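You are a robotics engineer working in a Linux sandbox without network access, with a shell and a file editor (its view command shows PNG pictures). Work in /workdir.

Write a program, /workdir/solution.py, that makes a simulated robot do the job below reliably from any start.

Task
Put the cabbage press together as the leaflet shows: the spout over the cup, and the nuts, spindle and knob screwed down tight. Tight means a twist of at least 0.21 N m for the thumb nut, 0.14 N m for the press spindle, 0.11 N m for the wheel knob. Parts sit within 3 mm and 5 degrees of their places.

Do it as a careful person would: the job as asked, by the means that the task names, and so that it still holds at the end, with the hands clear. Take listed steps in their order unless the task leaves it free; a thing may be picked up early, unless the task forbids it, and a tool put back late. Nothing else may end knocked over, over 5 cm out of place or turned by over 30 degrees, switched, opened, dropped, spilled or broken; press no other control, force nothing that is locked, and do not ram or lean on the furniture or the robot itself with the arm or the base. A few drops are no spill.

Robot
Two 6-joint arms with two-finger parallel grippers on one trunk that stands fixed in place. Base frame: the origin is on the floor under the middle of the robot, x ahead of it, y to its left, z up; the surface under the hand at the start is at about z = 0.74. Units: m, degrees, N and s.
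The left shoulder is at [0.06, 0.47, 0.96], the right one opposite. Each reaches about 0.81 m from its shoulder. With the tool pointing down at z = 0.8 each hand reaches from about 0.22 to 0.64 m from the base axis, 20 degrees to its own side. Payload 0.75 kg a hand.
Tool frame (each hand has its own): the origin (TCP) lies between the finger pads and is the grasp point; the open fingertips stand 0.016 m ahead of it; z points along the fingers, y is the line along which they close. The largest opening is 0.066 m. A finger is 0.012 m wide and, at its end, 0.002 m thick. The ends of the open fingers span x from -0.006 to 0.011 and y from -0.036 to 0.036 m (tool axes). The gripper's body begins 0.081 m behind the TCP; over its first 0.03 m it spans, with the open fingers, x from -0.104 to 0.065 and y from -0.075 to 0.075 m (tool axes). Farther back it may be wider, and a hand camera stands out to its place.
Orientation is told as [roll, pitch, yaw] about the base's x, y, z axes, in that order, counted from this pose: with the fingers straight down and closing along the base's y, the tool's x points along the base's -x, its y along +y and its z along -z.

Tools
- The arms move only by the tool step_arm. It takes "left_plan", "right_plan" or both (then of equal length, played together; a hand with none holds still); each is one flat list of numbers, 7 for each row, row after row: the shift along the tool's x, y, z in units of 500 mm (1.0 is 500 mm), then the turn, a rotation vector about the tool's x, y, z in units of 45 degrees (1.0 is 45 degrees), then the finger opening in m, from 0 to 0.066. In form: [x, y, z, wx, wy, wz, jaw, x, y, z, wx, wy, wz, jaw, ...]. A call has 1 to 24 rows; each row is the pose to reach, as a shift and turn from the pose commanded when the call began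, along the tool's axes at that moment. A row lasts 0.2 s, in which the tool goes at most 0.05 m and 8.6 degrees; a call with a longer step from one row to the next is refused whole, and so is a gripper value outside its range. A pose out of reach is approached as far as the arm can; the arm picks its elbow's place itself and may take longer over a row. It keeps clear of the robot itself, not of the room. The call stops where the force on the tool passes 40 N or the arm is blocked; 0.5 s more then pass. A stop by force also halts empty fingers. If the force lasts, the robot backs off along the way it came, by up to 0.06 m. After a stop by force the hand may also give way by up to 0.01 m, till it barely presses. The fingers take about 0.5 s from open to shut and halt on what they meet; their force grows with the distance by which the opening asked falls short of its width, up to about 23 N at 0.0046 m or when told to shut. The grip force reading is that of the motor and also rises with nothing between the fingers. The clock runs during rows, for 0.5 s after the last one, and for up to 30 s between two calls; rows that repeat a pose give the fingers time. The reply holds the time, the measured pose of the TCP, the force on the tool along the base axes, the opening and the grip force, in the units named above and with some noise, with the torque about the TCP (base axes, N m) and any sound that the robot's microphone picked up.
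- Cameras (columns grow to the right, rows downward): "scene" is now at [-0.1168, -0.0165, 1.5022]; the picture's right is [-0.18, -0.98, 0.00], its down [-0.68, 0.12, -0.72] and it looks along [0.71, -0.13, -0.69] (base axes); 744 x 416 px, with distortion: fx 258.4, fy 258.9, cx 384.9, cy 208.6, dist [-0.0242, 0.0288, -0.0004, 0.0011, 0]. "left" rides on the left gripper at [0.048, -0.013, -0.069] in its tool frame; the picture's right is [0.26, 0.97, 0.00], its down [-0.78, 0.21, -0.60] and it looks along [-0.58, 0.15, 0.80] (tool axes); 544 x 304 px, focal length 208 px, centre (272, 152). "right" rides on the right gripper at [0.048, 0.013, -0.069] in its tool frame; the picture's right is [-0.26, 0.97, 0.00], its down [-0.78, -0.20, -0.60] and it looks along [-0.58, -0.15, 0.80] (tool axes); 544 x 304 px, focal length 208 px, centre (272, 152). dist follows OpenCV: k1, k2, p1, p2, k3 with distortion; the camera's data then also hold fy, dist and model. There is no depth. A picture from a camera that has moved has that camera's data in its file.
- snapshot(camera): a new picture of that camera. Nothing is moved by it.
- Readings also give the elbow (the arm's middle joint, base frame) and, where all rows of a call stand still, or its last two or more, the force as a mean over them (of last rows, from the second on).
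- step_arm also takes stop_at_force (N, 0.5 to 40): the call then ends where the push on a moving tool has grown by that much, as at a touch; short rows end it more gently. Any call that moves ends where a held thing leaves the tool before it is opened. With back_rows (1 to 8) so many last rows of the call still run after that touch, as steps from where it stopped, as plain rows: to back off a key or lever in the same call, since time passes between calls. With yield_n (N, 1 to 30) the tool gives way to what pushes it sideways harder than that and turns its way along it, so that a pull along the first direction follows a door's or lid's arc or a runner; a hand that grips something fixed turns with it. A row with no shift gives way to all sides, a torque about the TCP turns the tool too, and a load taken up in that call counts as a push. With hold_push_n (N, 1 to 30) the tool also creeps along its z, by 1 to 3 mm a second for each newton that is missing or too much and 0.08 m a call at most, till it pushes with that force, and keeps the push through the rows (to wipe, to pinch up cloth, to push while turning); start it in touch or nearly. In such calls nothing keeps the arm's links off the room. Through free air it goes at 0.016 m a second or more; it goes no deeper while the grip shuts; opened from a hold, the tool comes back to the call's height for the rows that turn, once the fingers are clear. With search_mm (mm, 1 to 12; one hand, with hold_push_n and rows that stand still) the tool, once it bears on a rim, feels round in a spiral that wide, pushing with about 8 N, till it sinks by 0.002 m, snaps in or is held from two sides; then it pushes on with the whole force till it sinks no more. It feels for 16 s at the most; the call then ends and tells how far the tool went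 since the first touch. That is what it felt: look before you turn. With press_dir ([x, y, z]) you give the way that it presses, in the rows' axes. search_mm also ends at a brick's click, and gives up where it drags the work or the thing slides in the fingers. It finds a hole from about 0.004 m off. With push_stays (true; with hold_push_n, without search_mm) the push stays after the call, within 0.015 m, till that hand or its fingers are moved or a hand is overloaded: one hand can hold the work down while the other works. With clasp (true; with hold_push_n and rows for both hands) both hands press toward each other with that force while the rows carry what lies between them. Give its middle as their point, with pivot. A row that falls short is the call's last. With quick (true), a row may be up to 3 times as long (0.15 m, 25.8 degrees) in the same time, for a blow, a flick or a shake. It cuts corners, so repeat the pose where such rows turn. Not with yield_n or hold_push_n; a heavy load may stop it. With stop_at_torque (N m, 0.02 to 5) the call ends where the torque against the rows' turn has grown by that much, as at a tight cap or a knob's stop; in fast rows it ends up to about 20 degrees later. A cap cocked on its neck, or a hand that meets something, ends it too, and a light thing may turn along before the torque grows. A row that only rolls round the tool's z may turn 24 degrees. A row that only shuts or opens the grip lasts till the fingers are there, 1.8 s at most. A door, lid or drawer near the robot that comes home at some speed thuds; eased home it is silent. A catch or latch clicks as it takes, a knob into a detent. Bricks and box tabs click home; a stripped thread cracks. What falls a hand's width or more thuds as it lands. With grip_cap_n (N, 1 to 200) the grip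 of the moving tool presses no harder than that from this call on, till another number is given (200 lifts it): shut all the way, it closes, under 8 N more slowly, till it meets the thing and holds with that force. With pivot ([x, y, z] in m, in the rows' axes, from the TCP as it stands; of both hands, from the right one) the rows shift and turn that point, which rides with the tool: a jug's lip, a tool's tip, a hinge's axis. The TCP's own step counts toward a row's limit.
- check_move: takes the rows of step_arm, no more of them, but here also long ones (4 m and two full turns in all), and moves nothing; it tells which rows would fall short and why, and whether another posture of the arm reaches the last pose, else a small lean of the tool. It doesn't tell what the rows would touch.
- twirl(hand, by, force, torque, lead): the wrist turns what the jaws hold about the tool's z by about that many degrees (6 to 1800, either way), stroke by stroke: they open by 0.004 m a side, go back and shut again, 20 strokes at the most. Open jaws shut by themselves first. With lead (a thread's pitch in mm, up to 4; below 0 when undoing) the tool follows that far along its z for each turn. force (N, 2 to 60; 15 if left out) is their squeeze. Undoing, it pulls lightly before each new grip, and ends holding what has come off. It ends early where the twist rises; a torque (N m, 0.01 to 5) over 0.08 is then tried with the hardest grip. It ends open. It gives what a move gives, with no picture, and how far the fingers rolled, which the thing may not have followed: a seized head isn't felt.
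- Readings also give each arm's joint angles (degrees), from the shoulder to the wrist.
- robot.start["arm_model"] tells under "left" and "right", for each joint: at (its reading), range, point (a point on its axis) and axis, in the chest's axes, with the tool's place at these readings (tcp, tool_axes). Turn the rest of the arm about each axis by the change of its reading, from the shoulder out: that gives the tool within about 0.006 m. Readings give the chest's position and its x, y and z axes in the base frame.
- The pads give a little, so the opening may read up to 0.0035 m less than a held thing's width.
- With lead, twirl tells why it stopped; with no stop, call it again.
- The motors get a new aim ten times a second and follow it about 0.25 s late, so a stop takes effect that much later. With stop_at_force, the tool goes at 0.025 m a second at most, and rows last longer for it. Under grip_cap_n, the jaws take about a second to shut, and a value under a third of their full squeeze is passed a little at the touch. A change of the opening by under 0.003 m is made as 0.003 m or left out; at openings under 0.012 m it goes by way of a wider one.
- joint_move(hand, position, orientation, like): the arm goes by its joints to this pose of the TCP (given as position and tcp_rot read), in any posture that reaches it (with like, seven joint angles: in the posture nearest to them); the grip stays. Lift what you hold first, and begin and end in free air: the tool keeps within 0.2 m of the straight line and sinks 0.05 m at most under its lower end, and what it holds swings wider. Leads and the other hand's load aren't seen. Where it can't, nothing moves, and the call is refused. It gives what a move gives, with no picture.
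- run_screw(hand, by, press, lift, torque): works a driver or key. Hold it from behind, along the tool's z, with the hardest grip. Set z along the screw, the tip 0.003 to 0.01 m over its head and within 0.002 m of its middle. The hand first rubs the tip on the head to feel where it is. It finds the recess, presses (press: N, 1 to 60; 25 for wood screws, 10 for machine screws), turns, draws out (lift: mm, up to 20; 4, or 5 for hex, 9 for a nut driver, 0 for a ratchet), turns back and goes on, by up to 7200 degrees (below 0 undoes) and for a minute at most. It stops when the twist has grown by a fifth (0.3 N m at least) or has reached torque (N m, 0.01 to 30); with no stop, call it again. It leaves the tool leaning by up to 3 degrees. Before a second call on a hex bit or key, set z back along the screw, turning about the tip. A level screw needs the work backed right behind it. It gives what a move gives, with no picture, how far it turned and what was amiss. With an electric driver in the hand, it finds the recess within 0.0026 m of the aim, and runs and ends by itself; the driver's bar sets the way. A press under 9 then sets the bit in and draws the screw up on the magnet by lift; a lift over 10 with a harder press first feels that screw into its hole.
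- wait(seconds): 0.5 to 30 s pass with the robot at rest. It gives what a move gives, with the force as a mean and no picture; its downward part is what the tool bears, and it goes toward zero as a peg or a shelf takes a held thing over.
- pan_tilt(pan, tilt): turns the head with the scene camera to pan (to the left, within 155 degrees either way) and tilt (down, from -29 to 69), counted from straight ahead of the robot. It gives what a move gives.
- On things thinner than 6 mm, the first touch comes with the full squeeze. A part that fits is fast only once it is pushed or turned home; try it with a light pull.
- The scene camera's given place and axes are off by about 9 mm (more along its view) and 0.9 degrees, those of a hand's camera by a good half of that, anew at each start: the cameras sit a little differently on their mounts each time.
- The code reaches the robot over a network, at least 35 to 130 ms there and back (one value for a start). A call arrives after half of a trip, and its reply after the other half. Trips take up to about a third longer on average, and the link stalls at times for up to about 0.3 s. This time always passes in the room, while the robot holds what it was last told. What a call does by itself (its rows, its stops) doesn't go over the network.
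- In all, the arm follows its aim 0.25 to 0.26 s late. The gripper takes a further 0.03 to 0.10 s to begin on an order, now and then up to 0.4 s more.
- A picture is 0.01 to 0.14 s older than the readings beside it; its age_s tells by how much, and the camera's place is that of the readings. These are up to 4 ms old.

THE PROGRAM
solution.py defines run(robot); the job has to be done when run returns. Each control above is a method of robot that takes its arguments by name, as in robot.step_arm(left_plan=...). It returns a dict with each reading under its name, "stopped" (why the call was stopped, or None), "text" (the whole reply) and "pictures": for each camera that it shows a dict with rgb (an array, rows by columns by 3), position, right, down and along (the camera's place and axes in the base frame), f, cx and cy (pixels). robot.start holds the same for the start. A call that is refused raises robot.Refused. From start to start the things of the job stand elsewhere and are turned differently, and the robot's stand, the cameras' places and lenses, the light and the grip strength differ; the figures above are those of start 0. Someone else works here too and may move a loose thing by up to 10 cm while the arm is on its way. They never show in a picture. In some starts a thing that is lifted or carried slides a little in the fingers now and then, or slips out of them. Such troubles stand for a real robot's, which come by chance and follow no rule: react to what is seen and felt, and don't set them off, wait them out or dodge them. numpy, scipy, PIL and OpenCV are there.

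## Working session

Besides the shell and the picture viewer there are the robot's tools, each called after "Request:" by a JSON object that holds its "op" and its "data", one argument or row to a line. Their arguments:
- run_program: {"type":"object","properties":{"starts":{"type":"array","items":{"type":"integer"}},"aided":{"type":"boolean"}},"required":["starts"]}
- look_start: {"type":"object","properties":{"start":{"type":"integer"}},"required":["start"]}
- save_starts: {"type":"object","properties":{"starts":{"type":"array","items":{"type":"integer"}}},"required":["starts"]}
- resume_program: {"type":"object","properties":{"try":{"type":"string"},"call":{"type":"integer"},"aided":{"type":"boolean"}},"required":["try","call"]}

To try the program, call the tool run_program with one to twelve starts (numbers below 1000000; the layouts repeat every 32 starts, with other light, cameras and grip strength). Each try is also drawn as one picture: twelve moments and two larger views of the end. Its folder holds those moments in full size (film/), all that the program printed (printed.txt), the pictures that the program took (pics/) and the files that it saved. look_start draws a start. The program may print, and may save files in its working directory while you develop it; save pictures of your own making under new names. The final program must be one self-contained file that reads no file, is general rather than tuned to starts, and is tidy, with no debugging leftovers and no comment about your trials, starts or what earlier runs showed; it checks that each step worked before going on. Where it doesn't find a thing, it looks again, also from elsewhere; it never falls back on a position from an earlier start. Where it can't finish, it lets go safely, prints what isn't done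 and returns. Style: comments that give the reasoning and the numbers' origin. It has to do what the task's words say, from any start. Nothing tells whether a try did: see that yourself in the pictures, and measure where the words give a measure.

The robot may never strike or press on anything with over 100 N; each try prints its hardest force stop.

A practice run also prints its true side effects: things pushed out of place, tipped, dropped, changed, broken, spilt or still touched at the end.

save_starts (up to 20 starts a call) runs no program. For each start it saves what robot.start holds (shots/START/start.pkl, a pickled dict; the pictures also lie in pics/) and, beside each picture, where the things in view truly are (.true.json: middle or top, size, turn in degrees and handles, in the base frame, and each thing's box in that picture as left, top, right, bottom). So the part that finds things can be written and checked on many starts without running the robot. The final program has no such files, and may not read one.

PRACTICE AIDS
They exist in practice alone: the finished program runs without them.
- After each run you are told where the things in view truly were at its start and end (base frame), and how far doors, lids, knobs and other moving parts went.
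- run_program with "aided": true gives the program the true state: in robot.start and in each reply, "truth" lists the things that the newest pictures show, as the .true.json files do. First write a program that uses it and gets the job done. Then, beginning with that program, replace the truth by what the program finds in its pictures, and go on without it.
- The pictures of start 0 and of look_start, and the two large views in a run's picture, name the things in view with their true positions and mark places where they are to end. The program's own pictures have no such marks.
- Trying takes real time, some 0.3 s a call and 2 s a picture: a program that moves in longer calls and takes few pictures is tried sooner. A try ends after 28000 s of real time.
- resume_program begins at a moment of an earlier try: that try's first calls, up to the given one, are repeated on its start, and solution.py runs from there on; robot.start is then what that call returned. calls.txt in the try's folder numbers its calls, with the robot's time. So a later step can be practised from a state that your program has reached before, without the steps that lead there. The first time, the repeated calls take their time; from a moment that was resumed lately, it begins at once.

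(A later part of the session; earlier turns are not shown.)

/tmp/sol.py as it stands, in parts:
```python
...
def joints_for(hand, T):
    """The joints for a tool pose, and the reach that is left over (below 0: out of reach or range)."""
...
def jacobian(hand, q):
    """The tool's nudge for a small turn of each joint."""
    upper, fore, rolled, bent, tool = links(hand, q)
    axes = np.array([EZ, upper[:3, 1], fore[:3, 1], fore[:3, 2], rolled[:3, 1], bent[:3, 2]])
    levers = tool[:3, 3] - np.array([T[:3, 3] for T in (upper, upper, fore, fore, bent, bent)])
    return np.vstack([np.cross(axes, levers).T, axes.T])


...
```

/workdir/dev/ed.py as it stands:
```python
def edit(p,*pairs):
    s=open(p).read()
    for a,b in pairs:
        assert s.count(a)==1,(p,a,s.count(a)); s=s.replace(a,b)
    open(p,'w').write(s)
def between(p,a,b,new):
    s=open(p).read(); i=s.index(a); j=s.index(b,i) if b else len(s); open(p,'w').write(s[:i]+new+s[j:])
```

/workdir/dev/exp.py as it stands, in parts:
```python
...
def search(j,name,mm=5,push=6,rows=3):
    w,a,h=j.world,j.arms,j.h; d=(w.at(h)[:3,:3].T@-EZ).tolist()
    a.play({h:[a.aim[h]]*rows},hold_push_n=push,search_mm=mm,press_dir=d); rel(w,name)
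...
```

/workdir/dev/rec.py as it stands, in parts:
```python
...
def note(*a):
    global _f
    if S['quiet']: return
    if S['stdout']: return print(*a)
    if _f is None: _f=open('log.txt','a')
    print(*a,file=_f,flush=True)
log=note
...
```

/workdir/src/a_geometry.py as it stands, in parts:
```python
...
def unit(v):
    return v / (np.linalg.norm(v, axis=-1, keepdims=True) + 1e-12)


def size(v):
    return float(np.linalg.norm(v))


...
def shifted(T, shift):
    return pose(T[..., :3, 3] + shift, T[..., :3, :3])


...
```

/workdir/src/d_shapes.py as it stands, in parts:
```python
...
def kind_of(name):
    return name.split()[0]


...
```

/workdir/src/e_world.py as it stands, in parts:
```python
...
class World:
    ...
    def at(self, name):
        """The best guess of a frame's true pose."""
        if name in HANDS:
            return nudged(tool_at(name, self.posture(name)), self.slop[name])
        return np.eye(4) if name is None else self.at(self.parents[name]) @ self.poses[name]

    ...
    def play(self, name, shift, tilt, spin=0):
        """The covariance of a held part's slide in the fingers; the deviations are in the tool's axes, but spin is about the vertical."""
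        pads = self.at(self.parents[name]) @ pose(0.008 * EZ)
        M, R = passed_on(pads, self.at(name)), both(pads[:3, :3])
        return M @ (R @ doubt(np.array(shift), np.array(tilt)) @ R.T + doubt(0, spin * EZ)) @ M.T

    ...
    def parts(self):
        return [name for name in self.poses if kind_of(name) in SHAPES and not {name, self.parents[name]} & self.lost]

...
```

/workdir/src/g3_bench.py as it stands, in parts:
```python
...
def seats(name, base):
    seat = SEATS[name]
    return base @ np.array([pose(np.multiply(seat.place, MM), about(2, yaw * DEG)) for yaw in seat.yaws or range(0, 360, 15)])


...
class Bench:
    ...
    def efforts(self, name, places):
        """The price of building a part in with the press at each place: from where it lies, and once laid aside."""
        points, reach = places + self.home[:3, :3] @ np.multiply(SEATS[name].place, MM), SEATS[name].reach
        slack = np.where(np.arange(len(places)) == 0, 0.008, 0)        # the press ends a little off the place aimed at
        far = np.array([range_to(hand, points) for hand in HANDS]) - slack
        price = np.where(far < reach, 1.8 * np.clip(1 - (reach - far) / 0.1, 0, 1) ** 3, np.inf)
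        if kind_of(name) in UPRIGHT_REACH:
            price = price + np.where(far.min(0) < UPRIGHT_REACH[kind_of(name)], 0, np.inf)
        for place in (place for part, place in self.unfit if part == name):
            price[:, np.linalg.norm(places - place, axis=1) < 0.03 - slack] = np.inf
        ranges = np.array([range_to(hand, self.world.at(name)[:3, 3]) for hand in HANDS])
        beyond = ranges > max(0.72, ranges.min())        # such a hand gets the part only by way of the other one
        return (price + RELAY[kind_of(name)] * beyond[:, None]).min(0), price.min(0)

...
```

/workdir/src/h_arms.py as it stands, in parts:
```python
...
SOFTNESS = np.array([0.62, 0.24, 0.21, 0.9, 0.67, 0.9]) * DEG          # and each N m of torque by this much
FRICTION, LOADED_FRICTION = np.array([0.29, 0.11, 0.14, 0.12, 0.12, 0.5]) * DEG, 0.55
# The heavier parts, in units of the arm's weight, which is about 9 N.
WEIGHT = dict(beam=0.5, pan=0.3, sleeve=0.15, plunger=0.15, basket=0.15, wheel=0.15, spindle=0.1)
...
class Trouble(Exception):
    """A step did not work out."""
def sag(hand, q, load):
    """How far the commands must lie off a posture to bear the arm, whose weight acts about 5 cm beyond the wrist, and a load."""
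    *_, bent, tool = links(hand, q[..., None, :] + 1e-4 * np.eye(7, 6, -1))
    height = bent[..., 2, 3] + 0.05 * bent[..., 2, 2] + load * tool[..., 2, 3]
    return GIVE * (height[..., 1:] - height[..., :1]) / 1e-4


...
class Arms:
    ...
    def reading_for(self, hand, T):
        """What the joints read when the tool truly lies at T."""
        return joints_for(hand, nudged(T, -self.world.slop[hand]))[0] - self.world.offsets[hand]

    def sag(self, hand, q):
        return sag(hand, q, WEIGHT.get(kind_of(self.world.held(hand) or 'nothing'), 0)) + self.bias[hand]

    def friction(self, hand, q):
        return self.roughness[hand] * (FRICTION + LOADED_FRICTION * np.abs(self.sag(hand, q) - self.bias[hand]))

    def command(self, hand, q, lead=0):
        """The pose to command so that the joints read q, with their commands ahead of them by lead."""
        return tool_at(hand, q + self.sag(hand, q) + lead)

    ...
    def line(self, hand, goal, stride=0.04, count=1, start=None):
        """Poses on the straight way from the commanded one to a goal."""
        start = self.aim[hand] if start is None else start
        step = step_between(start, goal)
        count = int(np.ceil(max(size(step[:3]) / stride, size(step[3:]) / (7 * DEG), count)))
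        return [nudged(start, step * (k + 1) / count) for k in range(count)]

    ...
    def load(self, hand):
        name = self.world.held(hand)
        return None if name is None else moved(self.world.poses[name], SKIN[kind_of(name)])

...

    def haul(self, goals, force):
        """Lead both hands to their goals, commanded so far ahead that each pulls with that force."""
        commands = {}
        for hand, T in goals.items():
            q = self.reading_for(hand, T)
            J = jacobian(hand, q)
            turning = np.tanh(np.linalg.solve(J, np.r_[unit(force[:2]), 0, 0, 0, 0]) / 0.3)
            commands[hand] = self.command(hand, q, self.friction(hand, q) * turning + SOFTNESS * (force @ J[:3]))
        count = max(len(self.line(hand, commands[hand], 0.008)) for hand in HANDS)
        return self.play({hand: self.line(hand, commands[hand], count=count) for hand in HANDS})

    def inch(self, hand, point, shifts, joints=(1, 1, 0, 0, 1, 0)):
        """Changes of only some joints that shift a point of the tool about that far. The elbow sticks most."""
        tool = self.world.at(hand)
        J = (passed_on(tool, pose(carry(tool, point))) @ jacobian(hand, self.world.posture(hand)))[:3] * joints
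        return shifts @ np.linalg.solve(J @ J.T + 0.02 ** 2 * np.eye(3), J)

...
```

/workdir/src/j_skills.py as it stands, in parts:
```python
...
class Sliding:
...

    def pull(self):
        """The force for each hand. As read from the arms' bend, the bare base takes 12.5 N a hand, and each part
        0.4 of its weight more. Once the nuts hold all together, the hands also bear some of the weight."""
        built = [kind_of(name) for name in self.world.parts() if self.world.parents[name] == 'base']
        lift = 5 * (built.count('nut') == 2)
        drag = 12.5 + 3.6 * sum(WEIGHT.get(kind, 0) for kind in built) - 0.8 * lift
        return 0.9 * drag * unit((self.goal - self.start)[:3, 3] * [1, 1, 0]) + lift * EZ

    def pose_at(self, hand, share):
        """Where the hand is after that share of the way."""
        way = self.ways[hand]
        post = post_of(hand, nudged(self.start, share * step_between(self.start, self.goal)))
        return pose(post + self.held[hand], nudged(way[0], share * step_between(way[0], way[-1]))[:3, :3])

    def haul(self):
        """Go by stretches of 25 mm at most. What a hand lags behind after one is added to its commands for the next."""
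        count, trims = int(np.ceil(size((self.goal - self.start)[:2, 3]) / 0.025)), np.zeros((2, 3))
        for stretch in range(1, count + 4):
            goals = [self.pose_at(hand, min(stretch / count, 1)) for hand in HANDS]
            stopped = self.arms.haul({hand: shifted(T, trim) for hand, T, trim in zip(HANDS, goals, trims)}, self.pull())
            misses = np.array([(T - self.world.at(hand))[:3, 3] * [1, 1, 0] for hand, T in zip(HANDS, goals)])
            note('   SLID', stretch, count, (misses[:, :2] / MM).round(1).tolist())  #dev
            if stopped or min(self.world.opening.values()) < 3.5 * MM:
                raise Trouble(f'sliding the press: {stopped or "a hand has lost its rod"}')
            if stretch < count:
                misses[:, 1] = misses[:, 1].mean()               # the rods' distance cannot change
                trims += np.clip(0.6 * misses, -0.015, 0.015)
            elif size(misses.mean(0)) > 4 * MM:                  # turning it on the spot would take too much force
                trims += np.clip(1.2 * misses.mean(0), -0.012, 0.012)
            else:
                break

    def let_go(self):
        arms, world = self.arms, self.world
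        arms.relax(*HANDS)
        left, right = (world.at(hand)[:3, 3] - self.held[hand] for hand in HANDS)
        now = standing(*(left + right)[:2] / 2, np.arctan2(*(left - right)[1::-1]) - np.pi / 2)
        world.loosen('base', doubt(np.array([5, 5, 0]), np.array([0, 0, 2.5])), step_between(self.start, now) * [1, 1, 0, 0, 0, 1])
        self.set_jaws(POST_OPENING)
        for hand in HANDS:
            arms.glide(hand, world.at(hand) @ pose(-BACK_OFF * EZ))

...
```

```bash
cd /workdir/dev; export OMP_NUM_THREADS=1 OPENBLAS_NUM_THREADS=1; cat > haul4.py <<'E'
"""Forces from the arms' bend less joint friction, fitted as a pure force."""
import sys,glob,re; sys.path[:0]=['/workdir/dev','/workdir/src']
from rec import *
from h_arms import *
for pat in sys.argv[1:]:
  for d in sorted(glob.glob(f'/workdir/runs/{pat}')):
    f=open(d+'/lag.pkl','rb'); L={}
    while True:
        try: r=pickle.load(f); L[r[0]]=r
        except EOFError: break
    lines=open(d+'/log.txt').read().split('\n'); acc=[]; todo=''
    def flush():
        if len(acc)>1:
            a=np.median([x[0] for x in acc],0); v=unit(np.sum([x[1] for x in acc],0))
            print(d[-12:],f'{tag:14s}','dir',v[:2].round(1),'L',a[0].round(0),'R',a[1].round(0),'along',round(a.sum(0)@v),'across',round(np.cross(v,a.sum(0))[2]),'lift',round(a.sum(0)[2]),'n',len(acc))
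        acc.clear()
    for k,l in enumerate(lines):
        if l.startswith('==== '): todo=l.split(']')[0][6:]
        if l.startswith('ACTION'): flush(); tag=todo
        if 'SLID' in l:
            n=int(re.search(r'#(\d+)',lines[k-1]).group(1)); _,hs,q,held,stop,F,aim=L[n]
            if stop or int(l.split()[1])>int(l.split()[2]): continue
            fs=[]; mv=0
            for h in hs:
                e=joints_for(h,aim[h])[0]-q[h]; g=sag(h,q[h],0); J=jacobian(h,q[h]); dq=q[h]-L[n-1][2][h]
                fr=(FRICTION+LOADED_FRICTION*np.abs(g))*np.tanh(dq/(0.3*DEG))
                w=np.linalg.lstsq(SOFTNESS[:5,None]*J[:3,:5].T,(e-g-fr)[:5],rcond=None)[0]
                fs.append(w); mv=mv+J[:3]@dq*[1,1,0]
            acc.append((np.array(fs),mv))
    flush()
E
python3 haul4.py '062_*' '059_*' 2>&1 | sort -k2,3 | cut -c1-150
```

```text
059_start217                dir [ 0.9 -0.4] L [ 8. -5.  5.] R [ 12. -10.   7.] along 24 across -5 lift 12 n 5
062_start230                dir [0.6 0.8] L [ 9. 14.  6.] R [ 5. 11.  6.] along 29 across 3 lift 13 n 2
062_start230                dir [0.6 0.8] L [ 9. 15.  6.] R [1. 6. 8.] along 23 across 6 lift 14 n 3
062_start230                dir [0.6 0.8] L [11. 13.  5.] R [5. 7. 9.] along 25 across 1 lift 14 n 2
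062_start231                dir [0.8 0.6] L [13. 10.  6.] R [9. 7. 6.] along 28 across 0 lift 11 n 3
062_start233                dir [0.8 0.6] L [24.  5.  3.] R [15. 19.  2.] along 46 across -5 lift 5 n 2
059_start216                dir [0.9 0.5] L [12. 10.  8.] R [9. 8. 5.] along 28 across 5 lift 13 n 7
059_start220                dir [0.9 0.4] L [15.  9.  6.] R [6. 1. 9.] along 24 across 1 lift 15 n 4
059_start220                dir [0.9 0.5] L [15. 10.  5.] R [6. 7. 7.] along 27 across 4 lift 12 n 2
059_start222                dir [0.9 0.4] L [ 9. 14. 13.] R [7. 2. 8.] along 21 across 8 lift 21 n 6
059_start223                dir [0.9 0.5] L [12. 10.  6.] R [10.  7.  6.] along 27 across 4 lift 12 n 4
059_start225                dir [0.9 0.5] L [11. 13.  8.] R [5. 5. 8.] along 23 across 8 lift 16 n 4
059_start227                dir [0.9 0.4] L [12.  6.  6.] R [9. 2. 7.] along 22 across -1 lift 13 n 6
062_start228                dir [0.9 0.4] L [13.  6.  6.] R [7. 3. 8.] along 22 across 1 lift 14 n 6
062_start236                dir [0.9 0.4] L [10. 10.  8.] R [8. 4. 8.] along 22 across 4 lift 16 n 6
059_start218                dir [1.  0.1] L [15.  2.  5.] R [11. -1.  8.] along 26 across -1 lift 13 n 6
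059_start224                dir [1.  0.2] L [15.  7.  7.] R [10.  3.  6.] along 26 across 4 lift 12 n 6
059_start226                dir [1.  0.2] L [10.  6.  9.] R [10. -1.  7.] along 21 across 0 lift 16 n 5
062_start229                dir [1.  0.1] L [12.  7.  9.] R [ 5. -4.  8.] along 17 across 2 lift 16 n 6
062_start232                dir [1.  0.3] L [14.  8.  5.] R [10.  1.  7.] along 26 across 1 lift 11 n 6
062_start234                dir [1.  0.3] L [12.  8.  8.] R [7. 3. 7.] along 22 across 5 lift 15 n 6
062_start239                dir [1.  0.1] L [13.  6.  8.] R [10. -3.  7.] along 23 across 0 lift 15 n 6
059_start217 'basket'       dir [-0.9  0.4] L [-9.  5.  1.] R [-18.   3.   0.] along 29 across 4 lift 1 n 6
062_start230 'cup'          dir [-1.  -0.2] L [-11.  -3.  -0.] R [-10.  -2.  -0.] along 21 across 0 lift 0 n 6
062_start233 'cup'          dir [-1.  0.] L [-10.  -2.  -0.] R [-11.   1.  -2.] along 21 across 1 lift -2 n 6
062_start234 'cup'          dir [-0.9 -0.4] L [-10.  -6.   1.] R [-10.  -5.  -1.] along 22 across 3 lift 0 n 4
062_start237 'knob'         dir [-0.1 -1. ] L [  1. -12.   3.] R [  2. -11.   4.] along 23 across 4 lift 7 n 2
062_start237 'knob'         dir [0.3 1. ] L [ 6. 15.  4.] R [-1. 14.  6.] along 29 across 3 lift 10 n 2
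062_start237 'knob'         dir [1.  0.3] L [17.  4.  4.] R [11.  6.  4.] along 30 across 1 lift 8 n 5
059_start220 'nut left'     dir [-0.  1.] L [ 2. 17. -1.] R [-8.  9.  4.] along 27 across 5 lift 4 n 2
059_start225 'nut left'     dir [-1.  -0.3] L [-15.  -8.  -3.] R [-12.  -4.  -1.] along 29 across 4 lift -4 n 3
062_start231 'nut left'     dir [-0.8 -0.6] L [-14. -12.  -1.] R [-7. -8. -1.] along 29 across 2 lift -2 n 4
062_start234 'nut left'     dir [-1.  -0.3] L [-12. -10.  -3.] R [-13.  -5.   1.] along 28 across 7 lift -2 n 3
059_start221 'nut right'    dir [0.8 0.6] L [10. 15.  2.] R [6. 3. 3.] along 23 across 5 lift 5 n 3
059_start221 'nut right'    dir [0.9 0.5] L [11. 16.  3.] R [7. 4. 4.] along 25 across 8 lift 8 n 4
059_start223 'nut right'    dir [-1.  -0.3] L [-16.  -6.  -0.] R [-15.  -7.  -2.] along 33 across 4 lift -2 n 2
059_start219 'pan'          dir [-1.  -0.1] L [-9. -4. -1.] R [-10.  -0.  -0.] along 19 across 2 lift -1 n 4
059_start224 'pan'          dir [-1.  -0.3] L [-12.  -4.  -2.] R [-10.  -3.  -0.] along 23 across 1 lift -2 n 6
059_start227 'pan'          dir [-0.9  0.3] L [-10.   4.   0.] R [-13.   5.  -1.] along 25 across -1 lift 0 n 4
062_start229 'sleeve left'  dir [-0. -1.] L [-8. -9.  5.] R [10. -7. -5.] along 16 across 2 lift -1 n 3
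062_start229 'sleeve left'  dir [-1. -0.] L [-11.  -3.   1.] R [-15.  -1.  -1.] along 26 across 3 lift 0 n 3
062_start235 'sleeve left'  dir [0.7 0.7] L [10. 15.  2.] R [5. 9. 1.] along 28 across 5 lift 3 n 4
062_start235 'sleeve left'  dir [0.7 0.7] L [11. 14.  0.] R [6. 6. 2.] along 26 across 1 lift 2 n 4
059_start216 'sleeve right' dir [-0.9 -0.5] L [-13.  -8.  -2.] R [-10.  -8.   1.] along 27 across 3 lift -1 n 7
059_start218 'sleeve right' dir [-1.  -0.1] L [-12.  -3.  -2.] R [-11.  -0.  -1.] along 24 across 0 lift -2 n 6
059_start220 'sleeve right' dir [-0.8 -0.6] L [-11. -10.  -3.] R [ -9. -10.   0.] along 28 across 6 lift -3 n 7
059_start221 'sleeve right' dir [-0.6 -0.8] L [ -9. -12.   0.] R [ -7. -12.  -0.] along 29 across 3 lift 0 n 5
059_start221 'sleeve right' dir [-1.  -0.2] L [-13.  -3.  -0.] R [-12.  -1.  -0.] along 25 across -1 lift -1 n 4
059_start222 'sleeve right' dir [-0.9 -0.5] L [-11.  -9.   0.] R [-10.  -4.   1.] along 25 across 2 lift 1 n 7
059_start223 'sleeve right' dir [-0.8 -0.6] L [-10. -11.   1.] R [ -8. -10.  -1.] along 27 across 5 lift 0 n 3
059_start225 'sleeve right' dir [-0.5 -0.9] L [ -4. -15.  -1.] R [ -2. -12.  -2.] along 27 across 7 lift -3 n 2
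059_start226 'sleeve right' dir [-1.  -0.2] L [-13.  -4.  -1.] R [-10.  -1.  -2.] along 24 across -1 lift -3 n 5
059_start227 'sleeve right' dir [-0.6 -0.8] L [ -4. -15.  -1.] R [ -5. -10.   0.] along 25 across 7 lift -1 n 5
062_start228 'sleeve right' dir [-0.9 -0.4] L [-12.  -6.  -1.] R [-10.  -5.  -1.] along 25 across 2 lift -2 n 6
062_start229 'sleeve right' dir [-0.9 -0.5] L [-10.  -9.  -2.] R [-8. -3. -2.] along 22 across 2 lift -3 n 4
062_start230 'sleeve right' dir [-0. -1.] L [ -6. -12.   3.] R [ 8. -9. -4.] along 21 across 2 lift 0 n 2
062_start232 'sleeve right' dir [-0.9 -0.4] L [-12.  -6.   2.] R [-10.  -3.  -1.] along 24 across 1 lift 1 n 6
062_start233 'sleeve right' dir [-0.1 -1. ] L [ -4. -12.   3.] R [ -0. -16.  -0.] along 28 across -3 lift 2 n 5
062_start235 'sleeve right' dir [-0.7 -0.7] L [ -6. -14.   0.] R [ -6. -10.   0.] along 26 across 7 lift 0 n 9
062_start236 'sleeve right' dir [-0.9 -0.5] L [-13.  -7.   2.] R [-9. -3. -1.] along 24 across -1 lift 1 n 7
062_start237 'sleeve right' dir [-1.  -0.3] L [-11.  -5.  -2.] R [-11.  -1.  -2.] along 24 across 1 lift -4 n 6
062_start238 'sleeve right' dir [-1.  -0.2] L [-13.  -4.  -0.] R [-11.  -1.  -1.] along 24 across 0 lift -1 n 4
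062_start239 'sleeve right' dir [-1.  -0.1] L [-13.  -3.  -1.] R [-12.   1.  -2.] along 25 across -1 lift -3 n 6
059_start219 'spindle'      dir [ 0. -1.] L [ -3. -13.   5.] R [ -0. -18.   6.] along 30 across -4 lift 10 n 2
059_start219 'spindle'      dir [ 1.  -0.2] L [ 8. -1.  7.] R [11. -7.  7.] along 21 across -4 lift 14 n 6
059_start219 'spindle'      dir [-0.2  1. ] L [2. 9. 3.] R [-6. 13.  5.] along 22 across -2 lift 8 n 5
059_start219 'spindle'      dir [-0.8 -0.6] L [-10. -12.   4.] R [ -7. -11.   2.] along 27 across 8 lift 6 n 4
059_start219 'spindle'      dir [0.9 0.4] L [11.  5.  5.] R [16.  6.  3.] along 29 across -2 lift 8 n 2
062_start229 'spindle'      dir [-0.  1.] L [ 5. 15.  6.] R [-6. 12.  7.] along 27 across 1 lift 13 n 4
062_start230 'spindle'      dir [-0. -1.] L [-8. -7. 11.] R [ -1. -16.   5.] along 23 across -8 lift 16 n 4
```

```bash
cd /workdir/dev; export OMP_NUM_THREADS=1 OPENBLAS_NUM_THREADS=1; cat > /tmp/e.py <<'E'
from ed import *
between('/workdir/src/h_arms.py','    def haul(self, goals, force):','    def inch(','''    def haul(self, goals, forces, way):
        """Lead both hands along a way to their goals, commanded so far ahead that each pulls with its force."""
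        commands = {}
        for hand, T, force in zip(HANDS, goals, forces):
            q = self.reading_for(hand, T)
            J = jacobian(hand, q)
            turning = np.tanh(np.linalg.solve(J, np.r_[way, 0, 0, 0]) / 0.3)
            lead = self.friction(hand, q) * turning + SOFTNESS * (force @ J[:3])
            commands[hand] = self.command(hand, q, np.clip(lead, -MOST_LEAD, MOST_LEAD))
        count = max(len(self.line(hand, commands[hand], 0.006)) for hand in HANDS)
        return self.play({hand: self.line(hand, commands[hand], count=count) for hand in HANDS})

''')
edit('/workdir/src/h_arms.py',('''# The heavier parts, in units''','''MOST_LEAD = 6 * DEG                      # a joint that lags by much more counts as blocked
# The heavier parts, in units'''))
between('/workdir/src/j_skills.py','    def pull(self):','    def pose_at(','''    def pull(self, way):
        """The hands' forces. As read from the arms' bend, the bare base takes 11 N a hand, and each part 0.35 of
        its weight more. Once the nuts hold all together, the hands also bear some of the weight."""
        built = [kind_of(name) for name in self.world.parts() if self.world.parents[name] == 'base']
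        lift = 6 * (built.count('nut') == 2)
        drag = (11 + 3.2 * sum(WEIGHT.get(kind, 0) for kind in built) - 0.6 * lift) * way
        couple = 0.2 * drag[1] * EX      # the plate's friction acts some 17 mm in front of the rods
        return np.array([drag + couple, drag - couple]) + lift * EZ

    def eased(self, forces, goals):
        """The forces with a squeeze along the rods' line that spares the harder pressed arm.

        An arm's first joint gives way at about 9 N m, and the pads slip along the fingers at about 20 N.
        """
        levers = np.array([(T[:3, 3] - SHOULDER[hand]) * [1, 1, 0] for hand, T in zip(HANDS, goals)])
        trials = forces + np.arange(-10, 11)[:, None, None] * np.array([EY, -EY])
        twists, pushes = np.cross(levers, trials)[..., 2], (trials * levers).sum(-1) / np.linalg.norm(levers, axis=1)
        return trials[((twists / 9) ** 6 + (pushes / 20) ** 6).sum(1).argmin()]

''')
between('/workdir/src/j_skills.py','    def haul(self):','    def let_go(','''    def haul(self):
        """Take up the force on the spot, then go by stretches of 25 mm at most. A hand that lags behind pulls harder in the next."""
        way = (self.goal - self.start)[:3, 3] * [1, 1, 0]
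        count, forces, trim = int(np.ceil(size(way) / 0.025)), self.pull(unit(way)), np.zeros(3)
        for stretch in range(count + 3):
            goals = [self.pose_at(hand, min(stretch / count, 1)) for hand in HANDS]
            stopped = self.arms.haul([shifted(T, trim) for T in goals], self.eased(forces, goals), unit(way))
            misses = np.array([(T - self.world.at(hand))[:3, 3] * [1, 1, 0] for hand, T in zip(HANDS, goals)])
            note('   SLID', stretch, count, (misses[:, :2] / MM).round(1).tolist(), self.eased(forces, goals).round().tolist())  #dev
            if stopped or min(self.world.opening.values()) < 3.5 * MM:
                raise Trouble(f'sliding the press: {stopped or "a hand has lost its rod"}')
            if size(misses[0] - misses[1]) > 0.035:
                raise Trouble('the press turns instead of sliding')
            if 0 < stretch < count:
                misses[:, 1] = misses[:, 1].mean()               # the rods' distance cannot change
                forces += np.clip(0.2 * misses / MM, -2, 2)      # across its length an arm gives 5 mm for each N
            elif stretch and size(misses.mean(0)) < 4 * MM:
                break
            elif stretch:                                        # only its place is trimmed: turning it on the spot takes too much force
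                trim += np.clip(misses.mean(0), -0.01, 0.01)

''')
edit('/workdir/src/g3_bench.py',('''        slack = np.where(np.arange(len(places)) == 0, 0.008, 0)        # the press''','''        points[0] = seats(name, self.world.at('base'))[0, :3, 3]
        slack = np.where(np.arange(len(places)) == 0, 0.008, 0)        # the press'''))
E
python3 -c "import sys; sys.path.insert(0,'.'); exec(open('/tmp/e.py').read())"; grep -n "====" ../runs/062_start233/log.txt | tail -22 | head -8; cat stub.py; grep -n "def resume" -A28 rec.py; cat ../src/e_world.py
```

```text
1746:==== ['spindle'] nut right after call 533 t=920.3 cpu=202
1932:==== ['spindle'] None after call 614 t=1041.1 cpu=204
2079:==== ['wheel'] spindle after call 643 t=1084.1 cpu=212
2181:==== ['wheel'] None after call 688 t=1171.9 cpu=214
2303:==== ['knob'] None after call 713 t=1207.3 cpu=225
2343:==== ['knob'] None after call 731 t=1231.8 cpu=230
2454:==== [] knob after call 757 t=1269.3 cpu=236
2572:==== [] None after call 809 t=1367.4 cpu=238
import sys; sys.path[:0]=['/workdir/dev','/workdir/src']
from rec import *
from n_job import *
38:def resume(robot,run,n):
39-    job,S['n']=pickle.load(open(f'/workdir/runs/{run}/ck{n}.pkl','rb')); job.arms.robot=job.robot=robot
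40-    if not hasattr(job.arms,'roughness'): job.arms.bias={h:np.zeros(6) for h in('left','right')}; job.arms.roughness={h:np.ones(6) for h in('left','right')}
41-    w=job.world; w.__dict__.setdefault('rivals',{n:[] for n in w.poses}); w.__dict__.setdefault('mishaps',dict(left=[],right=[]))
42-    for k,v in type(job.search)(job.arms,job.eyes).__dict__.items(): job.search.__dict__.setdefault(k,v if k!='tumbled' else True)
43-    note('resumed',run,n,'time',robot.start.get('time_s')); return job
44-def truth_of(*words):
45-    for t in S['truth'] or []:
46-        if any(w in t['name'] for w in words): note('        TRUTH',t['name'],t['centre'],'yaw',t['yaw'],'tilt',t['tilt'],t['foot_top_z'],{k:v for k,v in t.items() if k not in('name','centre','yaw','tilt','foot_top_z','size','box')} or '')
47-def note_survey(world,front):
48-    if S['stdout']: return
49-    pickle.dump(({n:world.at(n) for n in world.parts()},front),open('layout.pkl','wb')); note('SURVEYED t',S['t'],'front',round(front,3),'cpu',round(time.process_time()))
from d_shapes import *

# ----------------------------------------------------------------------------
# What is known: one Kalman filter over the arms' errors, the cameras' mounts and the parts.
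# ----------------------------------------------------------------------------

# The tool lies some mm and some degrees off its reading; nearly all of that is a fixed
# offset of each joint. The rest, the slop, changes over about a hand's breadth of travel.
SLOP, SLOP_TRAVEL = doubt(0.6, 0.2), 0.15
MODEL_ERROR = doubt(0.15, 0.25)          # no picture places a part better than its shape is known
Guess = namedtuple('Guess', 'cov step', defaults=[np.zeros((6, 6)), np.zeros(6)])        # of how a part has moved unseen


class World:
    """A tree of frames. Each has a pose in its parent's frame and six rows of the covariance."""

    def __init__(self, start):
        self.poses, self.parents, self.rows, self.cov = {}, {}, {}, np.zeros((0, 0))
        self.joints, self.offsets, self.slop, self.opening = {}, {}, {}, {}
        self.lost, self.random = set(), np.random.default_rng(0)       # lost: parts whose place is not known
        self.rivals = {}                 # other ways in which a part may lie: (pose in its frame, by how many edges that fits better)
        self.mishaps = {hand: [] for hand in HANDS}                    # tool poses at which something went wrong
        for hand in HANDS:
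            tool = read_pose(start, hand)
            self.joints[hand], self.offsets[hand], self.slop[hand] = joints_for(hand, tool)[0], np.zeros(6), np.zeros(6)
            back = np.linalg.inv(jacobian(hand, np.array([0, 20, 70, 0, 90, 0]) * DEG))
            self.reserve(hand + ' offsets', back @ doubt(4, 3) @ back.T + np.eye(6) * (0.4 * DEG) ** 2)
            self.reserve(hand, SLOP)
            self.add(hand + ' camera', inverse(tool) @ Picture(start['pictures'][hand]).told, doubt(4.5, 0.5), hand)
        self.update(start)

    def reserve(self, name, cov):
        if name not in self.rows:
            self.rows[name] = slice(len(self.cov), len(self.cov) + 6)
            self.cov = np.pad(self.cov, (0, 6))
        rows = self.rows[name]
        self.cov[rows], self.cov[:, rows] = 0, 0
        self.cov[rows, rows] = cov

    def add(self, name, T, cov, parent=None):
        self.reserve(name, cov)
        self.poses[name], self.parents[name], self.rivals[name] = T, parent, []

    def forget(self, name):
        self.poses.pop(name, None)
        self.lost.discard(name)

    def swap(self, one, other):
        for table in (self.poses, self.parents, self.rows, self.rivals):
            table[one], table[other] = table[other], table[one]

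    def update(self, reading):
        """Follow the arms' readings."""
        for hand in HANDS:
            tool, rows = read_pose(reading, hand), self.rows[hand]
            step = step_between(tool_at(hand, self.joints[hand]), tool)
            kept = np.exp(-(size(step[:3]) + 0.1 * size(step[3:])) / SLOP_TRAVEL)
            self.slop[hand] *= kept
            self.cov[rows] *= kept
            self.cov[:, rows] *= kept
            self.cov[rows, rows] += (1 - kept ** 2) * SLOP
            self.joints[hand], self.opening[hand] = joints_for(hand, tool)[0], reading[hand + '_gripper_width']

    def posture(self, hand):
        return self.joints[hand] + self.offsets[hand]

    def at(self, name):
        """The best guess of a frame's true pose."""
        if name in HANDS:
            return nudged(tool_at(name, self.posture(name)), self.slop[name])
        return np.eye(4) if name is None else self.at(self.parents[name]) @ self.poses[name]

    def leverage(self, name):
        """How a frame is nudged by each of the filter's unknowns."""
        J = np.zeros((6, len(self.cov)))
        if name in HANDS:
            J[:, self.rows[name + ' offsets']], J[:, self.rows[name]] = jacobian(name, self.posture(name)), np.eye(6)
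        elif name is not None:
            above = self.at(self.parents[name])
            J = passed_on(above, self.at(name)) @ self.leverage(self.parents[name])
            J[:, self.rows[name]] += both(above[:3, :3])
        return J

    def relative(self, name, other):
        """The same, as seen from another frame."""
        return self.leverage(name) - passed_on(self.at(other), self.at(name)) @ self.leverage(other)

    def spread(self, name, other=None):
        J = self.relative(name, other)
        return J @ self.cov @ J.T

    def attach(self, name, parent):
        """From now on the part rides with that parent."""
        change = np.eye(len(self.cov))
        change[self.rows[name]] = both(self.at(parent)[:3, :3].T) @ self.relative(name, parent)
        self.cov = change @ self.cov @ change.T
        self.poses[name], self.parents[name], self.rivals[name] = inverse(self.at(parent)) @ self.at(name), parent, []

    def drop(self, name):
        self.attach(name, None)
        self.lost.add(name)

    def loosen(self, name, cov, step=np.zeros(6)):
        """The part has moved by about that step; both are in the base frame's axes."""
        inner = both(self.at(self.parents[name])[:3, :3].T)
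        self.cov[self.rows[name], self.rows[name]] += inner @ cov @ inner.T
        self.poses[name] = nudged(self.poses[name], inner @ step)

    def recast(self, name, T):
        """Take a loose part to lie at pose T instead; its rivals stay where they are."""
        before = self.at(name)
        self.loosen(name, doubt(1.5, 2), step_between(before, T))
        self.rivals[name] = [(inverse(T) @ before @ S, lead) for S, lead in self.rivals[name]]

    def suspect(self, name):
        """A part that has fallen or may have rolled looks much the same in other poses: note them as its rivals."""
        T, kind, ways = self.at(name), kind_of(name), []
        if kind == 'spindle' and lean_of(T) > 20 * DEG:
            ways = [end_for_end(T, COLLAR)]
        elif kind in SQUAT:
            shift = middle_of(name, T) - middle_of(name, lying(kind, lean_of(T) / DEG))
            ways = [lying(kind, lean) for lean in SQUAT[kind]] + [lying(kind, ON_SIDE[kind], yaw) for yaw in range(0, 360, 30)]
            ways = [shifted(way, shift) for way in ways if way[:3, 2] @ T[:3, 2] < np.cos(20 * DEG)]
        self.rivals[name] = [(inverse(T) @ way, 0.0) for way in ways]

    def absorb(self, J, weight, pull):
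        """Take in a measurement of J @ unknowns, given by its weight matrix and weighted value."""
        gain = self.cov @ J.T @ np.linalg.inv(np.eye(len(J)) + weight @ J @ self.cov @ J.T)
        change = gain @ pull
        self.cov -= gain @ weight @ J @ self.cov
        self.cov = (self.cov + self.cov.T) / 2
        for hand in HANDS:
            self.offsets[hand] += change[self.rows[hand + ' offsets']]
            self.slop[hand] += change[self.rows[hand]]
        for name, T in self.poses.items():
            self.poses[name] = nudged(T, change[self.rows[name]])

    def assume(self, name, other, T, ways, deviations):
        """Contact tells that the part lies at pose T, seen from other, along the given nudges."""
        ways, weight = np.atleast_2d(ways), np.diag(np.asarray(deviations, float) ** -2)
        self.absorb(ways @ self.relative(name, other), weight, weight @ ways @ step_between(self.at(name), T))

    def play(self, name, shift, tilt, spin=0):
        """The covariance of a held part's slide in the fingers; the deviations are in the tool's axes, but spin is about the vertical."""
        pads = self.at(self.parents[name]) @ pose(0.008 * EZ)
        M, R = passed_on(pads, self.at(name)), both(pads[:3, :3])
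        return M @ (R @ doubt(np.array(shift), np.array(tilt)) @ R.T + doubt(0, spin * EZ)) @ M.T

    def guesses(self, name):
        """How a part may have moved unseen: a held one slides down or swings, a standing one is pushed or rolls."""
        if self.parents[name] in HANDS:
            swing = 6 if kind_of(name) in BY_WALL else 0.5
            cov = self.play(name, (3, 0.5, 3), (swing, 6, swing / 2)) + doubt(3 * EZ, 0)
            return [Guess(cov, -drop * MM * np.eye(6)[2]) for drop in (0, 12, 24)]
        askew = lean_of(self.at(name)) > 3 * DEG
        return [Guess(doubt(np.array([5, 5, 2 if askew else 0.3]), np.array([4, 4, 6] if askew else [0.2, 0.2, 4])))]

    def parts(self):
        return [name for name in self.poses if kind_of(name) in SHAPES and not {name, self.parents[name]} & self.lost]

    def held(self, hand):
        return next((name for name in self.parts() if self.parents[name] == hand), None)

    def solids(self, name, T=None):
        """(solid, pose) pairs of a part, or of a hand's fingers."""
        T = self.at(name) if T is None else T
        if name in HANDS:
            return [(solid, T @ pose(side * EY * self.opening[name] / 2)) for side in FINGERS for solid in FINGERS[side]]
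        return [(solid, T @ solid.frame) for solid in SHAPES[kind_of(name)]]

    def scenery(self, eye, name):
        """All else that may hide a thing or lie behind it."""
        pairs = [pair for other in [*self.parts(), *HANDS] if other != name for pair in self.solids(other)]
        for hand in HANDS:
            if self.parents[eye] != hand:
                upper, _, rolled, bent, tool = links(hand, self.posture(hand))
                pairs += [(UPPER, upper @ pose(axes=about(1, np.arctan2(*UPPER_ARM[::2])))), (LOWER_ARM, rolled),
                          (WRIST, bent), *[(block, tool) for block in (RAIL, MOTOR, CAMERA, BRACKET)]]
        return pairs + [(PLATFORM, np.eye(4))]
```

```bash
cd /workdir; cat src/f_sight.py; cat dev/wide.py; cd dev; export OMP_NUM_THREADS=1 OPENBLAS_NUM_THREADS=1; python3 wide.py '062_*' 2>&1 | tail -70 | cut -c1-200
```

```text
from e_world import *

# ----------------------------------------------------------------------------
# Fitting a known part to a picture.
# ----------------------------------------------------------------------------

GOOD_FIT = 0.36                          # a fit counts from this share of matched edges on


class Fit:
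    """A part's shape fitted to one picture, starting from where the filter expects it and a guess."""

    def __init__(self, world, eye, picture, name, guess=Guess()):
        self.world, self.eye, self.picture, self.name, self.guess = world, eye, picture, name, guess
        self.camera, self.expected = world.at(eye), nudged(world.at(name), guess.step)
        self.prior = world.spread(name, eye) + MODEL_ERROR + guess.cov
        self.shape, self.others = world.solids(name, np.eye(4)), world.scenery(eye, name)
        self.step, self.quality, self.count = np.zeros(6), 0.0, 0

    def edges(self, spacing):
        T = nudged(self.expected, self.step)
        edges = Edges(self.picture, self.camera, [(solid, T @ P) for solid, P in self.shape], self.others, spacing)
        return edges, edges.motion(self.camera, T[:3, 3])

    def run(self):
        prior, self.step = self.prior, np.zeros(6)
        for _ in range(3):
            edges, motion = self.edges(6)
            if len(edges) < 10:
                return self
            across = np.einsum('ei,eij->ej', edges.normal, motion)
            blur = np.sqrt(np.mean(np.einsum('ei,ij,ej->e', across, prior, across)))
            if blur < 1.6:
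                break
            self.step += sweep(edges, motion, prior, self.world.random)
            prior = prior * min(0.1, (3 / blur) ** 2)
        return self.refine(self.step)

    def refine(self, step):
        """Draw the edges from that step onto the nearest ones of the picture."""
        self.step = step
        for spreads in ((2.5, 2.0), (1.5, 1.2, 1.0)):
            edges, motion = self.edges(3)
            if len(edges) < 15:
                return self
            across, built = np.einsum('ei,eij->ej', edges.normal, motion), self.step.copy()
            base = edges.at
            for spread in spreads:
                edges.at = base + motion @ (self.step - built)
                off, sure = edges.measure(spread)
                weight = sure / (1 + (off / (0.6 * spread)) ** 2) ** 2
                self.weight = across.T @ (across * weight[:, None]) / 0.8 ** 2
                self.pull = across.T @ (weight * off) / 0.8 ** 2 + self.weight @ self.step
                self.step = self.prior @ np.linalg.solve(np.eye(6) + self.weight @ self.prior, self.pull)
        self.shown, self.matched = edges, sure * np.exp(-off ** 2 / 2)
        self.quality, self.count = float(self.matched.sum() / edges.clear.sum()), len(edges)
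        if self.name == 'beam' and (edges.owners > 0).sum() > 12:          # its long edges match wherever it lies along them
            self.quality = min(self.quality, 0.25 + self.detail())
        self.surprise = float(self.step @ np.linalg.solve(self.prior, self.step))  #dev
        return self

    def result(self):
        return nudged(self.expected, self.step)

    def holds(self):
        return self.quality > GOOD_FIT

    def fails(self):
        """Whether the part should show, and does not."""
        return self.count > 0 and not self.holds()

    def detail(self):
        """The quality for the shape's details alone."""
        mine = self.shown.owners >= DETAIL.get(kind_of(self.name), 0)
        return self.matched[mine].sum() / max(self.shown.clear[mine].sum(), 8)

    def crosswise(self):
        """The quality in the direction in which it is worst; a long part's flanks match any straight band, but not its ends."""
        facing = (self.shown.normal @ about(2, np.arange(0, 180, 15) * DEG)[:, :2, 0].T) ** 4
        return np.min(self.matched @ facing / np.maximum(self.shown.clear @ facing, 5))

    def worth(self):
        """How well the fit tells the part from what only looks like it."""
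        return min(self.quality, 0.2 + self.detail(), 0.25 + self.crosswise()) if self.count else 0

    def evidence(self):
        """The matched edges, less those that would have matched by chance."""
        if not self.count:
            return 0
        return self.matched.sum() - 0.35 * self.shown.clear.sum() + (self.glitter() if self.name == 'spindle' else 0)

    def glitter(self):
        """The same for the area of thin steel shanks, which are full of edges where the table is plain."""
        own, at = [(solid, self.result() @ P) for solid, P in self.shape], self.shown.at
        pixels = np.stack(np.meshgrid(*[np.arange(a, b, 1.5) for a, b in zip(at.min(0), at.max(0) + 0.1)]), -1).reshape(-1, 2)
        which = first_hits(own + self.others, self.camera[:3, 3], self.picture.rays(pixels) @ self.camera[:3, :3].T)[1]
        x, y = np.rint(pixels[np.isin(which, [k for k, (solid, _) in enumerate(own) if solid.stuff == 'steel'])]).astype(int).T
        return (np.tanh(np.linalg.norm(self.picture.slopes(1)[y, x][:, 2::3], axis=1) / 0.15) - 0.6).sum() / 4

    def colours(self):
        return self.shown.colours(self.shown.at)

    def absorb(self):
        if self.guess.cov.any():
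            self.world.loosen(self.name, *self.guess)
        damp = np.linalg.inv(np.eye(6) + self.weight @ MODEL_ERROR)
        self.world.absorb(self.world.relative(self.name, self.eye), damp @ self.weight, damp @ self.pull)
import re,glob,sys
for d in sorted(glob.glob('/workdir/runs/05[89]_*')+glob.glob('/workdir/runs/06[2-9]_*')):
    L=open(d+'/log.txt').read().split('\n'); pic=''; act=''
    for k,l in enumerate(L[:-1]):
        if 'picture' in l: pic=l.strip()
        if l.startswith('ACTION'): act=l.split('(')[0][7:]
        m=re.match(r'\s+fit ([a-z ]+): (NO  q=(\S+) n=(\d+)|out of)',l); n=re.match(r'\s+fit ([a-z ]+): ok  q=(\S+) n=(\d+) sur=(\d+) step=(.*)',L[k+1])
        if m and n and m.group(1)==n.group(1) and 'scene' not in pic:
            print(d[-12:],pic,'|',act,'|',m.group(1),m.group(3),m.group(4),'->',n.group(2),n.group(3),'sur',n.group(4),re.sub(' +',' ',n.group(5)))
062_start234 #327 picture left | put sleeve left  | sleeve left 0.71 86 -> 1.61 88 sur 2 [ 4.5 5.5 0.1 3.2 -2.3 -0.6]
062_start234 #334 picture right | put sleeve left  | sleeve left 1.34 74 -> 1.62 74 sur 2 [-4.9 -6. 0.1 -2.9 2. -0. ]
062_start234 #597 picture right | put spindle  | spindle 1.02 44 -> 1.29 42 sur 1 [0.2 0.1 2.5 0.4 0.6 0.1]
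062_start235 #74 picture right |  | spindle 0.22 83 -> 0.42 84 sur 6 [-7.6 -5.3 -1.5 0.2 5.8 -2. ]
062_start235 #181 picture left | relay nut left  | nut left 0.08 70 -> 0.72 84 sur 1 [-0.5 -0.1 -3.3 -1.4 -2.5 0.2]
062_start235 #247 picture right | relay sleeve left  | sleeve left 0.96 77 -> 1.60 67 sur 5 [-6.9 -8. -2.5 -6.4 5.7 -0.4]
062_start235 #331 picture left | put sleeve left  | sleeve left 0.36 102 -> 0.59 101 sur 3 [-0. -1.9 -1. -0.2 5.8 4.6]
062_start235 #334 picture left | put sleeve left  | sleeve left 0.37 28 -> 0.68 51 sur 2 [-1.1 -5.5 -0.3 2.2 1.6 3.6]
062_start235 #340 picture left | put sleeve left  | sleeve left 0.50 118 -> 0.61 116 sur 4 [-2.2 1.8 2. 2.4 4.4 6.5]
062_start235 #361 picture left | put sleeve left  | sleeve left 0.49 73 -> 0.61 71 sur 10 [ 2.7 15.1 -0.2 -0.1 -0.2 -0.1]
062_start235 #387 picture left | put sleeve left  | sleeve left 0.40 42 -> 0.63 40 sur 3 [ 8. 2.7 0. -0. 0.1 0.1]
062_start235 #389 picture left | put sleeve left  | sleeve left 0.47 38 -> 0.58 41 sur 2 [ 7.6 -0.1 0. -0. 0. -0.1]
062_start235 #406 picture left | put sleeve left  | sleeve left 0.47 76 -> 0.59 72 sur 17 [ 2.6 20.5 -0.2 -0.2 0. -0.1]
062_start235 #409 picture left | put sleeve left  | sleeve left 0.38 74 -> 0.52 69 sur 7 [ 7.1 -11.1 0.1 0.3 0.1 -0. ]
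062_start235 #414 picture left | put sleeve left  | sleeve left 0.46 43 -> 0.70 44 sur 2 [ 4.4 -5.3 -0.1 0. 0.3 0. ]
062_start235 #436 picture left | put sleeve left  | sleeve left 0.36 74 -> 0.68 86 sur 15 [ -4.6 -19.5 0.1 -0.2 -0. 0. ]
062_start236 #152 picture right | put pan  | pan 0.69 219 -> 0.87 213 sur 0 [ 0.2 -0.5 2. -0.9 -0.5 -1.3]
062_start236 #351 picture right | put beam  | beam 0.50 109 -> 0.63 110 sur 1 [ 0.4 -1. 0.3 0.4 0. -0.2]
062_start236 #384 picture right | put beam  | beam 0.48 88 -> 0.59 89 sur 8 [-0. -0.3 12. 0.3 0. -0.2]
062_start236 #454 picture right | put beam  | beam 0.49 102 -> 0.64 99 sur 1 [ 0.1 -0.9 -0.2 0.6 0.2 -0.4]
062_start237 #74 picture right |  | beam 0.47 69 -> 0.71 69 sur 1 [ 0.2 -1.8 -0. 0. 0.3 0.1]
062_start237 #316 picture left | put beam  | beam 0.55 96 -> 0.81 95 sur 1 [-0.3 -1.4 -2.4 -0.6 -0.1 0.1]
062_start237 #685 picture left | put knob  | base 0.31 35 -> 0.76 35 sur 5 [-5.4 2.1 -0.2 0.5 -0.2 -2.3]
062_start237 #692 picture left | put knob  | base 0.35 34 -> 0.90 34 sur 2 [ 5.1 -2. 0.1 -0.3 0.1 2.3]
062_start237 #751 picture right | put knob  | knob None None -> 0.38 32 sur 2 [-0. -1.8 -4.7 3.9 -0.1 -0.1]
062_start237 #752 picture left | put knob  | knob 0.17 63 -> 0.72 76 sur 17 [ 0.1 1.6 16.6 -4. -0.1 -0.2]
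062_start237 #753 picture right | put knob  | knob None None -> 0.37 35 sur 6 [-0. -7. -2.7 -0.6 -0.1 0.1]
062_start237 #761 picture left | put knob  | knob 0.20 58 -> 0.36 58 sur 21 [11.7 21.2 0.1 1.4 0.1 0.2]
062_start237 #764 picture left | put knob  | knob 0.25 48 -> 0.49 48 sur 8 [ 10.6 -10. 0.2 -0. -0.4 -0.1]
062_start237 #767 picture right | put knob  | knob 0.25 49 -> 0.50 46 sur 33 [-28.5 1.4 -0.2 -0.1 -0.4 -0.4]
062_start237 #776 picture left | put knob  | knob 0.20 66 -> 0.48 63 sur 9 [ 7.2 12.2 -1.3 -0.2 -0.9 -1.1]
062_start237 #779 picture left | put knob  | knob 0.28 78 -> 0.47 76 sur 1 [ 1.2 1.6 -0.5 -0.1 -0.5 -0.7]
062_start237 #784 picture left | put knob  | knob 0.25 69 -> 0.39 76 sur 5 [-2.1 3.9 2.3 -6.6 -1.4 -0.7]
062_start237 #787 picture left | put knob  | knob 0.33 72 -> 0.59 51 sur 6 [ 5.1 1.6 -5.4 3.2 -10.8 1.9]
062_start237 #788 picture right | put knob  | knob 0.30 44 -> 0.50 40 sur 4 [ 3.2 0.5 0.4 -1.3 6. -0.9]
062_start237 #790 picture left | put knob  | knob 0.33 38 -> 0.44 56 sur 9 [-1.7 -1.3 10.8 1.8 -5.4 1.1]
062_start237 #791 picture right | put knob  | knob 0.38 48 -> 0.54 50 sur 1 [-0.6 -0. -4.2 0.5 -0.9 0.8]
062_start238 #62 picture left |  | basket 0.40 110 -> 0.77 118 sur 1 [-0.5 -3.3 0.8 -0.1 -0.3 -0. ]
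062_start238 #238 picture left |  | base 0.36 352 -> 0.86 390 sur 21 [25.3 -6.6 0. 0.2 -0. -1.2]
062_start238 #463 picture right | put sleeve right  | sleeve right 0.78 112 -> 0.97 101 sur 4 [ 5.5 1.5 -0.2 1.1 -2.9 -0. ]
062_start238 #488 picture right | put sleeve left  | sleeve left 0.62 55 -> 0.86 56 sur 2 [ 0.5 0.4 1.7 1.9 -1.9 0.3]
062_start238 #539 picture right | put beam  | base 0.36 136 -> 0.82 130 sur 5 [ 9.9 1.8 -0.8 -0.1 0.2 -1.9]
062_start238 #796 picture left | put spindle  | spindle 0.24 34 -> 1.17 31 sur 2 [-3.3 -0. -0.8 -0. -0.7 0. ]
062_start238 #808 picture left | put spindle  | spindle 0.18 76 -> 0.44 78 sur 8 [-2.4 13. -0.3 -1.6 -0.6 -0.6]
062_start238 #823 picture left | put spindle  | base 0.30 98 -> 0.72 133 sur 3 [ 9.1 1.3 -0.2 0. 0. -1.3]
062_start238 #935 picture left | put spindle  | base 0.41 27 -> 0.80 32 sur 2 [ 5.9 2.8 -0.3 -0. -0.1 0. ]
062_start238 #948 picture left | put spindle  | spindle 0.26 71 -> 0.57 70 sur 4 [ 3.4 -8.9 0.4 -0. 0.1 -0.1]
062_start238 #991 picture right | put spindle  | base None None -> 0.46 58 sur 1 [-3.6 -0.7 -0. -0. 0. 3.2]
062_start238 #991 picture right | put spindle  | spindle 0.81 40 -> 1.01 39 sur 5 [ 1.6 -0.9 9.7 -0.4 -0.7 -0.2]
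062_start238 #994 picture right | put spindle  | base 0.39 19 -> 0.59 45 sur 10 [ 0.8 -14.1 -0. 0.1 -0. -5.3]
062_start238 #998 picture left | put spindle  | base 0.16 25 -> 0.88 44 sur 9 [-4.9 13.4 0.3 -0.2 0.2 2.8]
062_start238 #999 picture right | put spindle  | base 0.38 17 -> 0.51 39 sur 10 [ -4.9 -0.9 -0.1 0.1 -0.1 -12.1]
062_start238 #1001 picture left | put spindle  | base 0.08 31 -> 0.47 43 sur 5 [-2.4 -0.5 -0. -0.2 0. 8.6]
062_start238 #1004 picture right | put spindle  | spindle 0.71 36 -> 0.91 38 sur 2 [ 0.5 -0.3 4.2 -1.8 -2.5 -0.1]
062_start238 #1018 picture right | put spindle  | base 0.33 17 -> 0.49 39 sur 10 [ -4.8 -12.5 -0.1 0.1 -0.1 -5.9]
062_start238 #1018 picture right | put spindle  | spindle 0.66 34 -> 0.92 33 sur 0 [ 0.4 -0.2 2.5 -0.1 -0.2 0.2]
062_start238 #1035 picture left | put spindle  | base 0.13 66 -> 0.62 63 sur 24 [14.7 14.5 0. 0.4 -0.2 11.5]
062_start238 #1110 picture left | put spindle  | spindle 0.37 98 -> 0.51 98 sur 2 [ 2.7 -2.1 -0.7 -4.1 -2.4 0.2]
062_start238 #1120 picture left | put spindle  | spindle 0.25 127 -> 0.40 135 sur 13 [-1.1 1.6 12.6 4.1 6. -2. ]
062_start238 #1121 picture right | put spindle  | spindle 0.31 38 -> 0.66 33 sur 8 [ 4.4 -2.3 10.3 -3.9 -6.7 -1. ]
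062_start238 #1125 picture left | put spindle  | spindle 0.34 148 -> 0.49 136 sur 8 [ -0.2 0.7 -10.8 1.7 0.6 2.2]
062_start238 #1190 picture left | put spindle  | spindle 0.33 90 -> 0.52 86 sur 5 [-5.7 1.5 -4.1 -1.1 2.8 1. ]
062_start238 #1194 picture left | put spindle  | spindle 0.38 116 -> 0.51 106 sur 6 [ 1.5 -0.7 -4.7 1.6 3.5 0.5]
062_start238 #1201 picture right | put spindle  | spindle 0.23 43 -> 0.52 33 sur 5 [ 8.9 -2.4 3. -3.1 -11.6 -4.8]
062_start238 #1205 picture right | put spindle  | spindle 0.27 45 -> 0.42 43 sur 2 [ 8.1 -1.5 0.9 -1.6 -8.9 -0.3]
062_start239 #131 picture left | put basket  | basket 0.49 86 -> 0.60 63 sur 0 [ 1.5 1.6 -1.7 1. -0.6 0.4]
062_start239 #158 picture left | put plunger  | plunger 0.51 129 -> 0.62 110 sur 1 [ 2.2 -1.7 -0.1 -0.2 -1. 0.5]
062_start239 #249 picture right | put sleeve left  | sleeve left 1.28 36 -> 1.81 34 sur 1 [-0.9 -3.3 -3.3 -2.1 0.5 0.3]
062_start239 #482 picture right | relay spindle  | spindle 0.24 173 -> 0.87 169 sur 2 [-0.1 3.5 0.9 -2.9 2.5 0.4]
062_start239 #523 picture left | put spindle  | spindle 0.87 96 -> 1.04 94 sur 1 [ 2.3 -3.4 0.3 -2.1 -1.3 -0. ]
```

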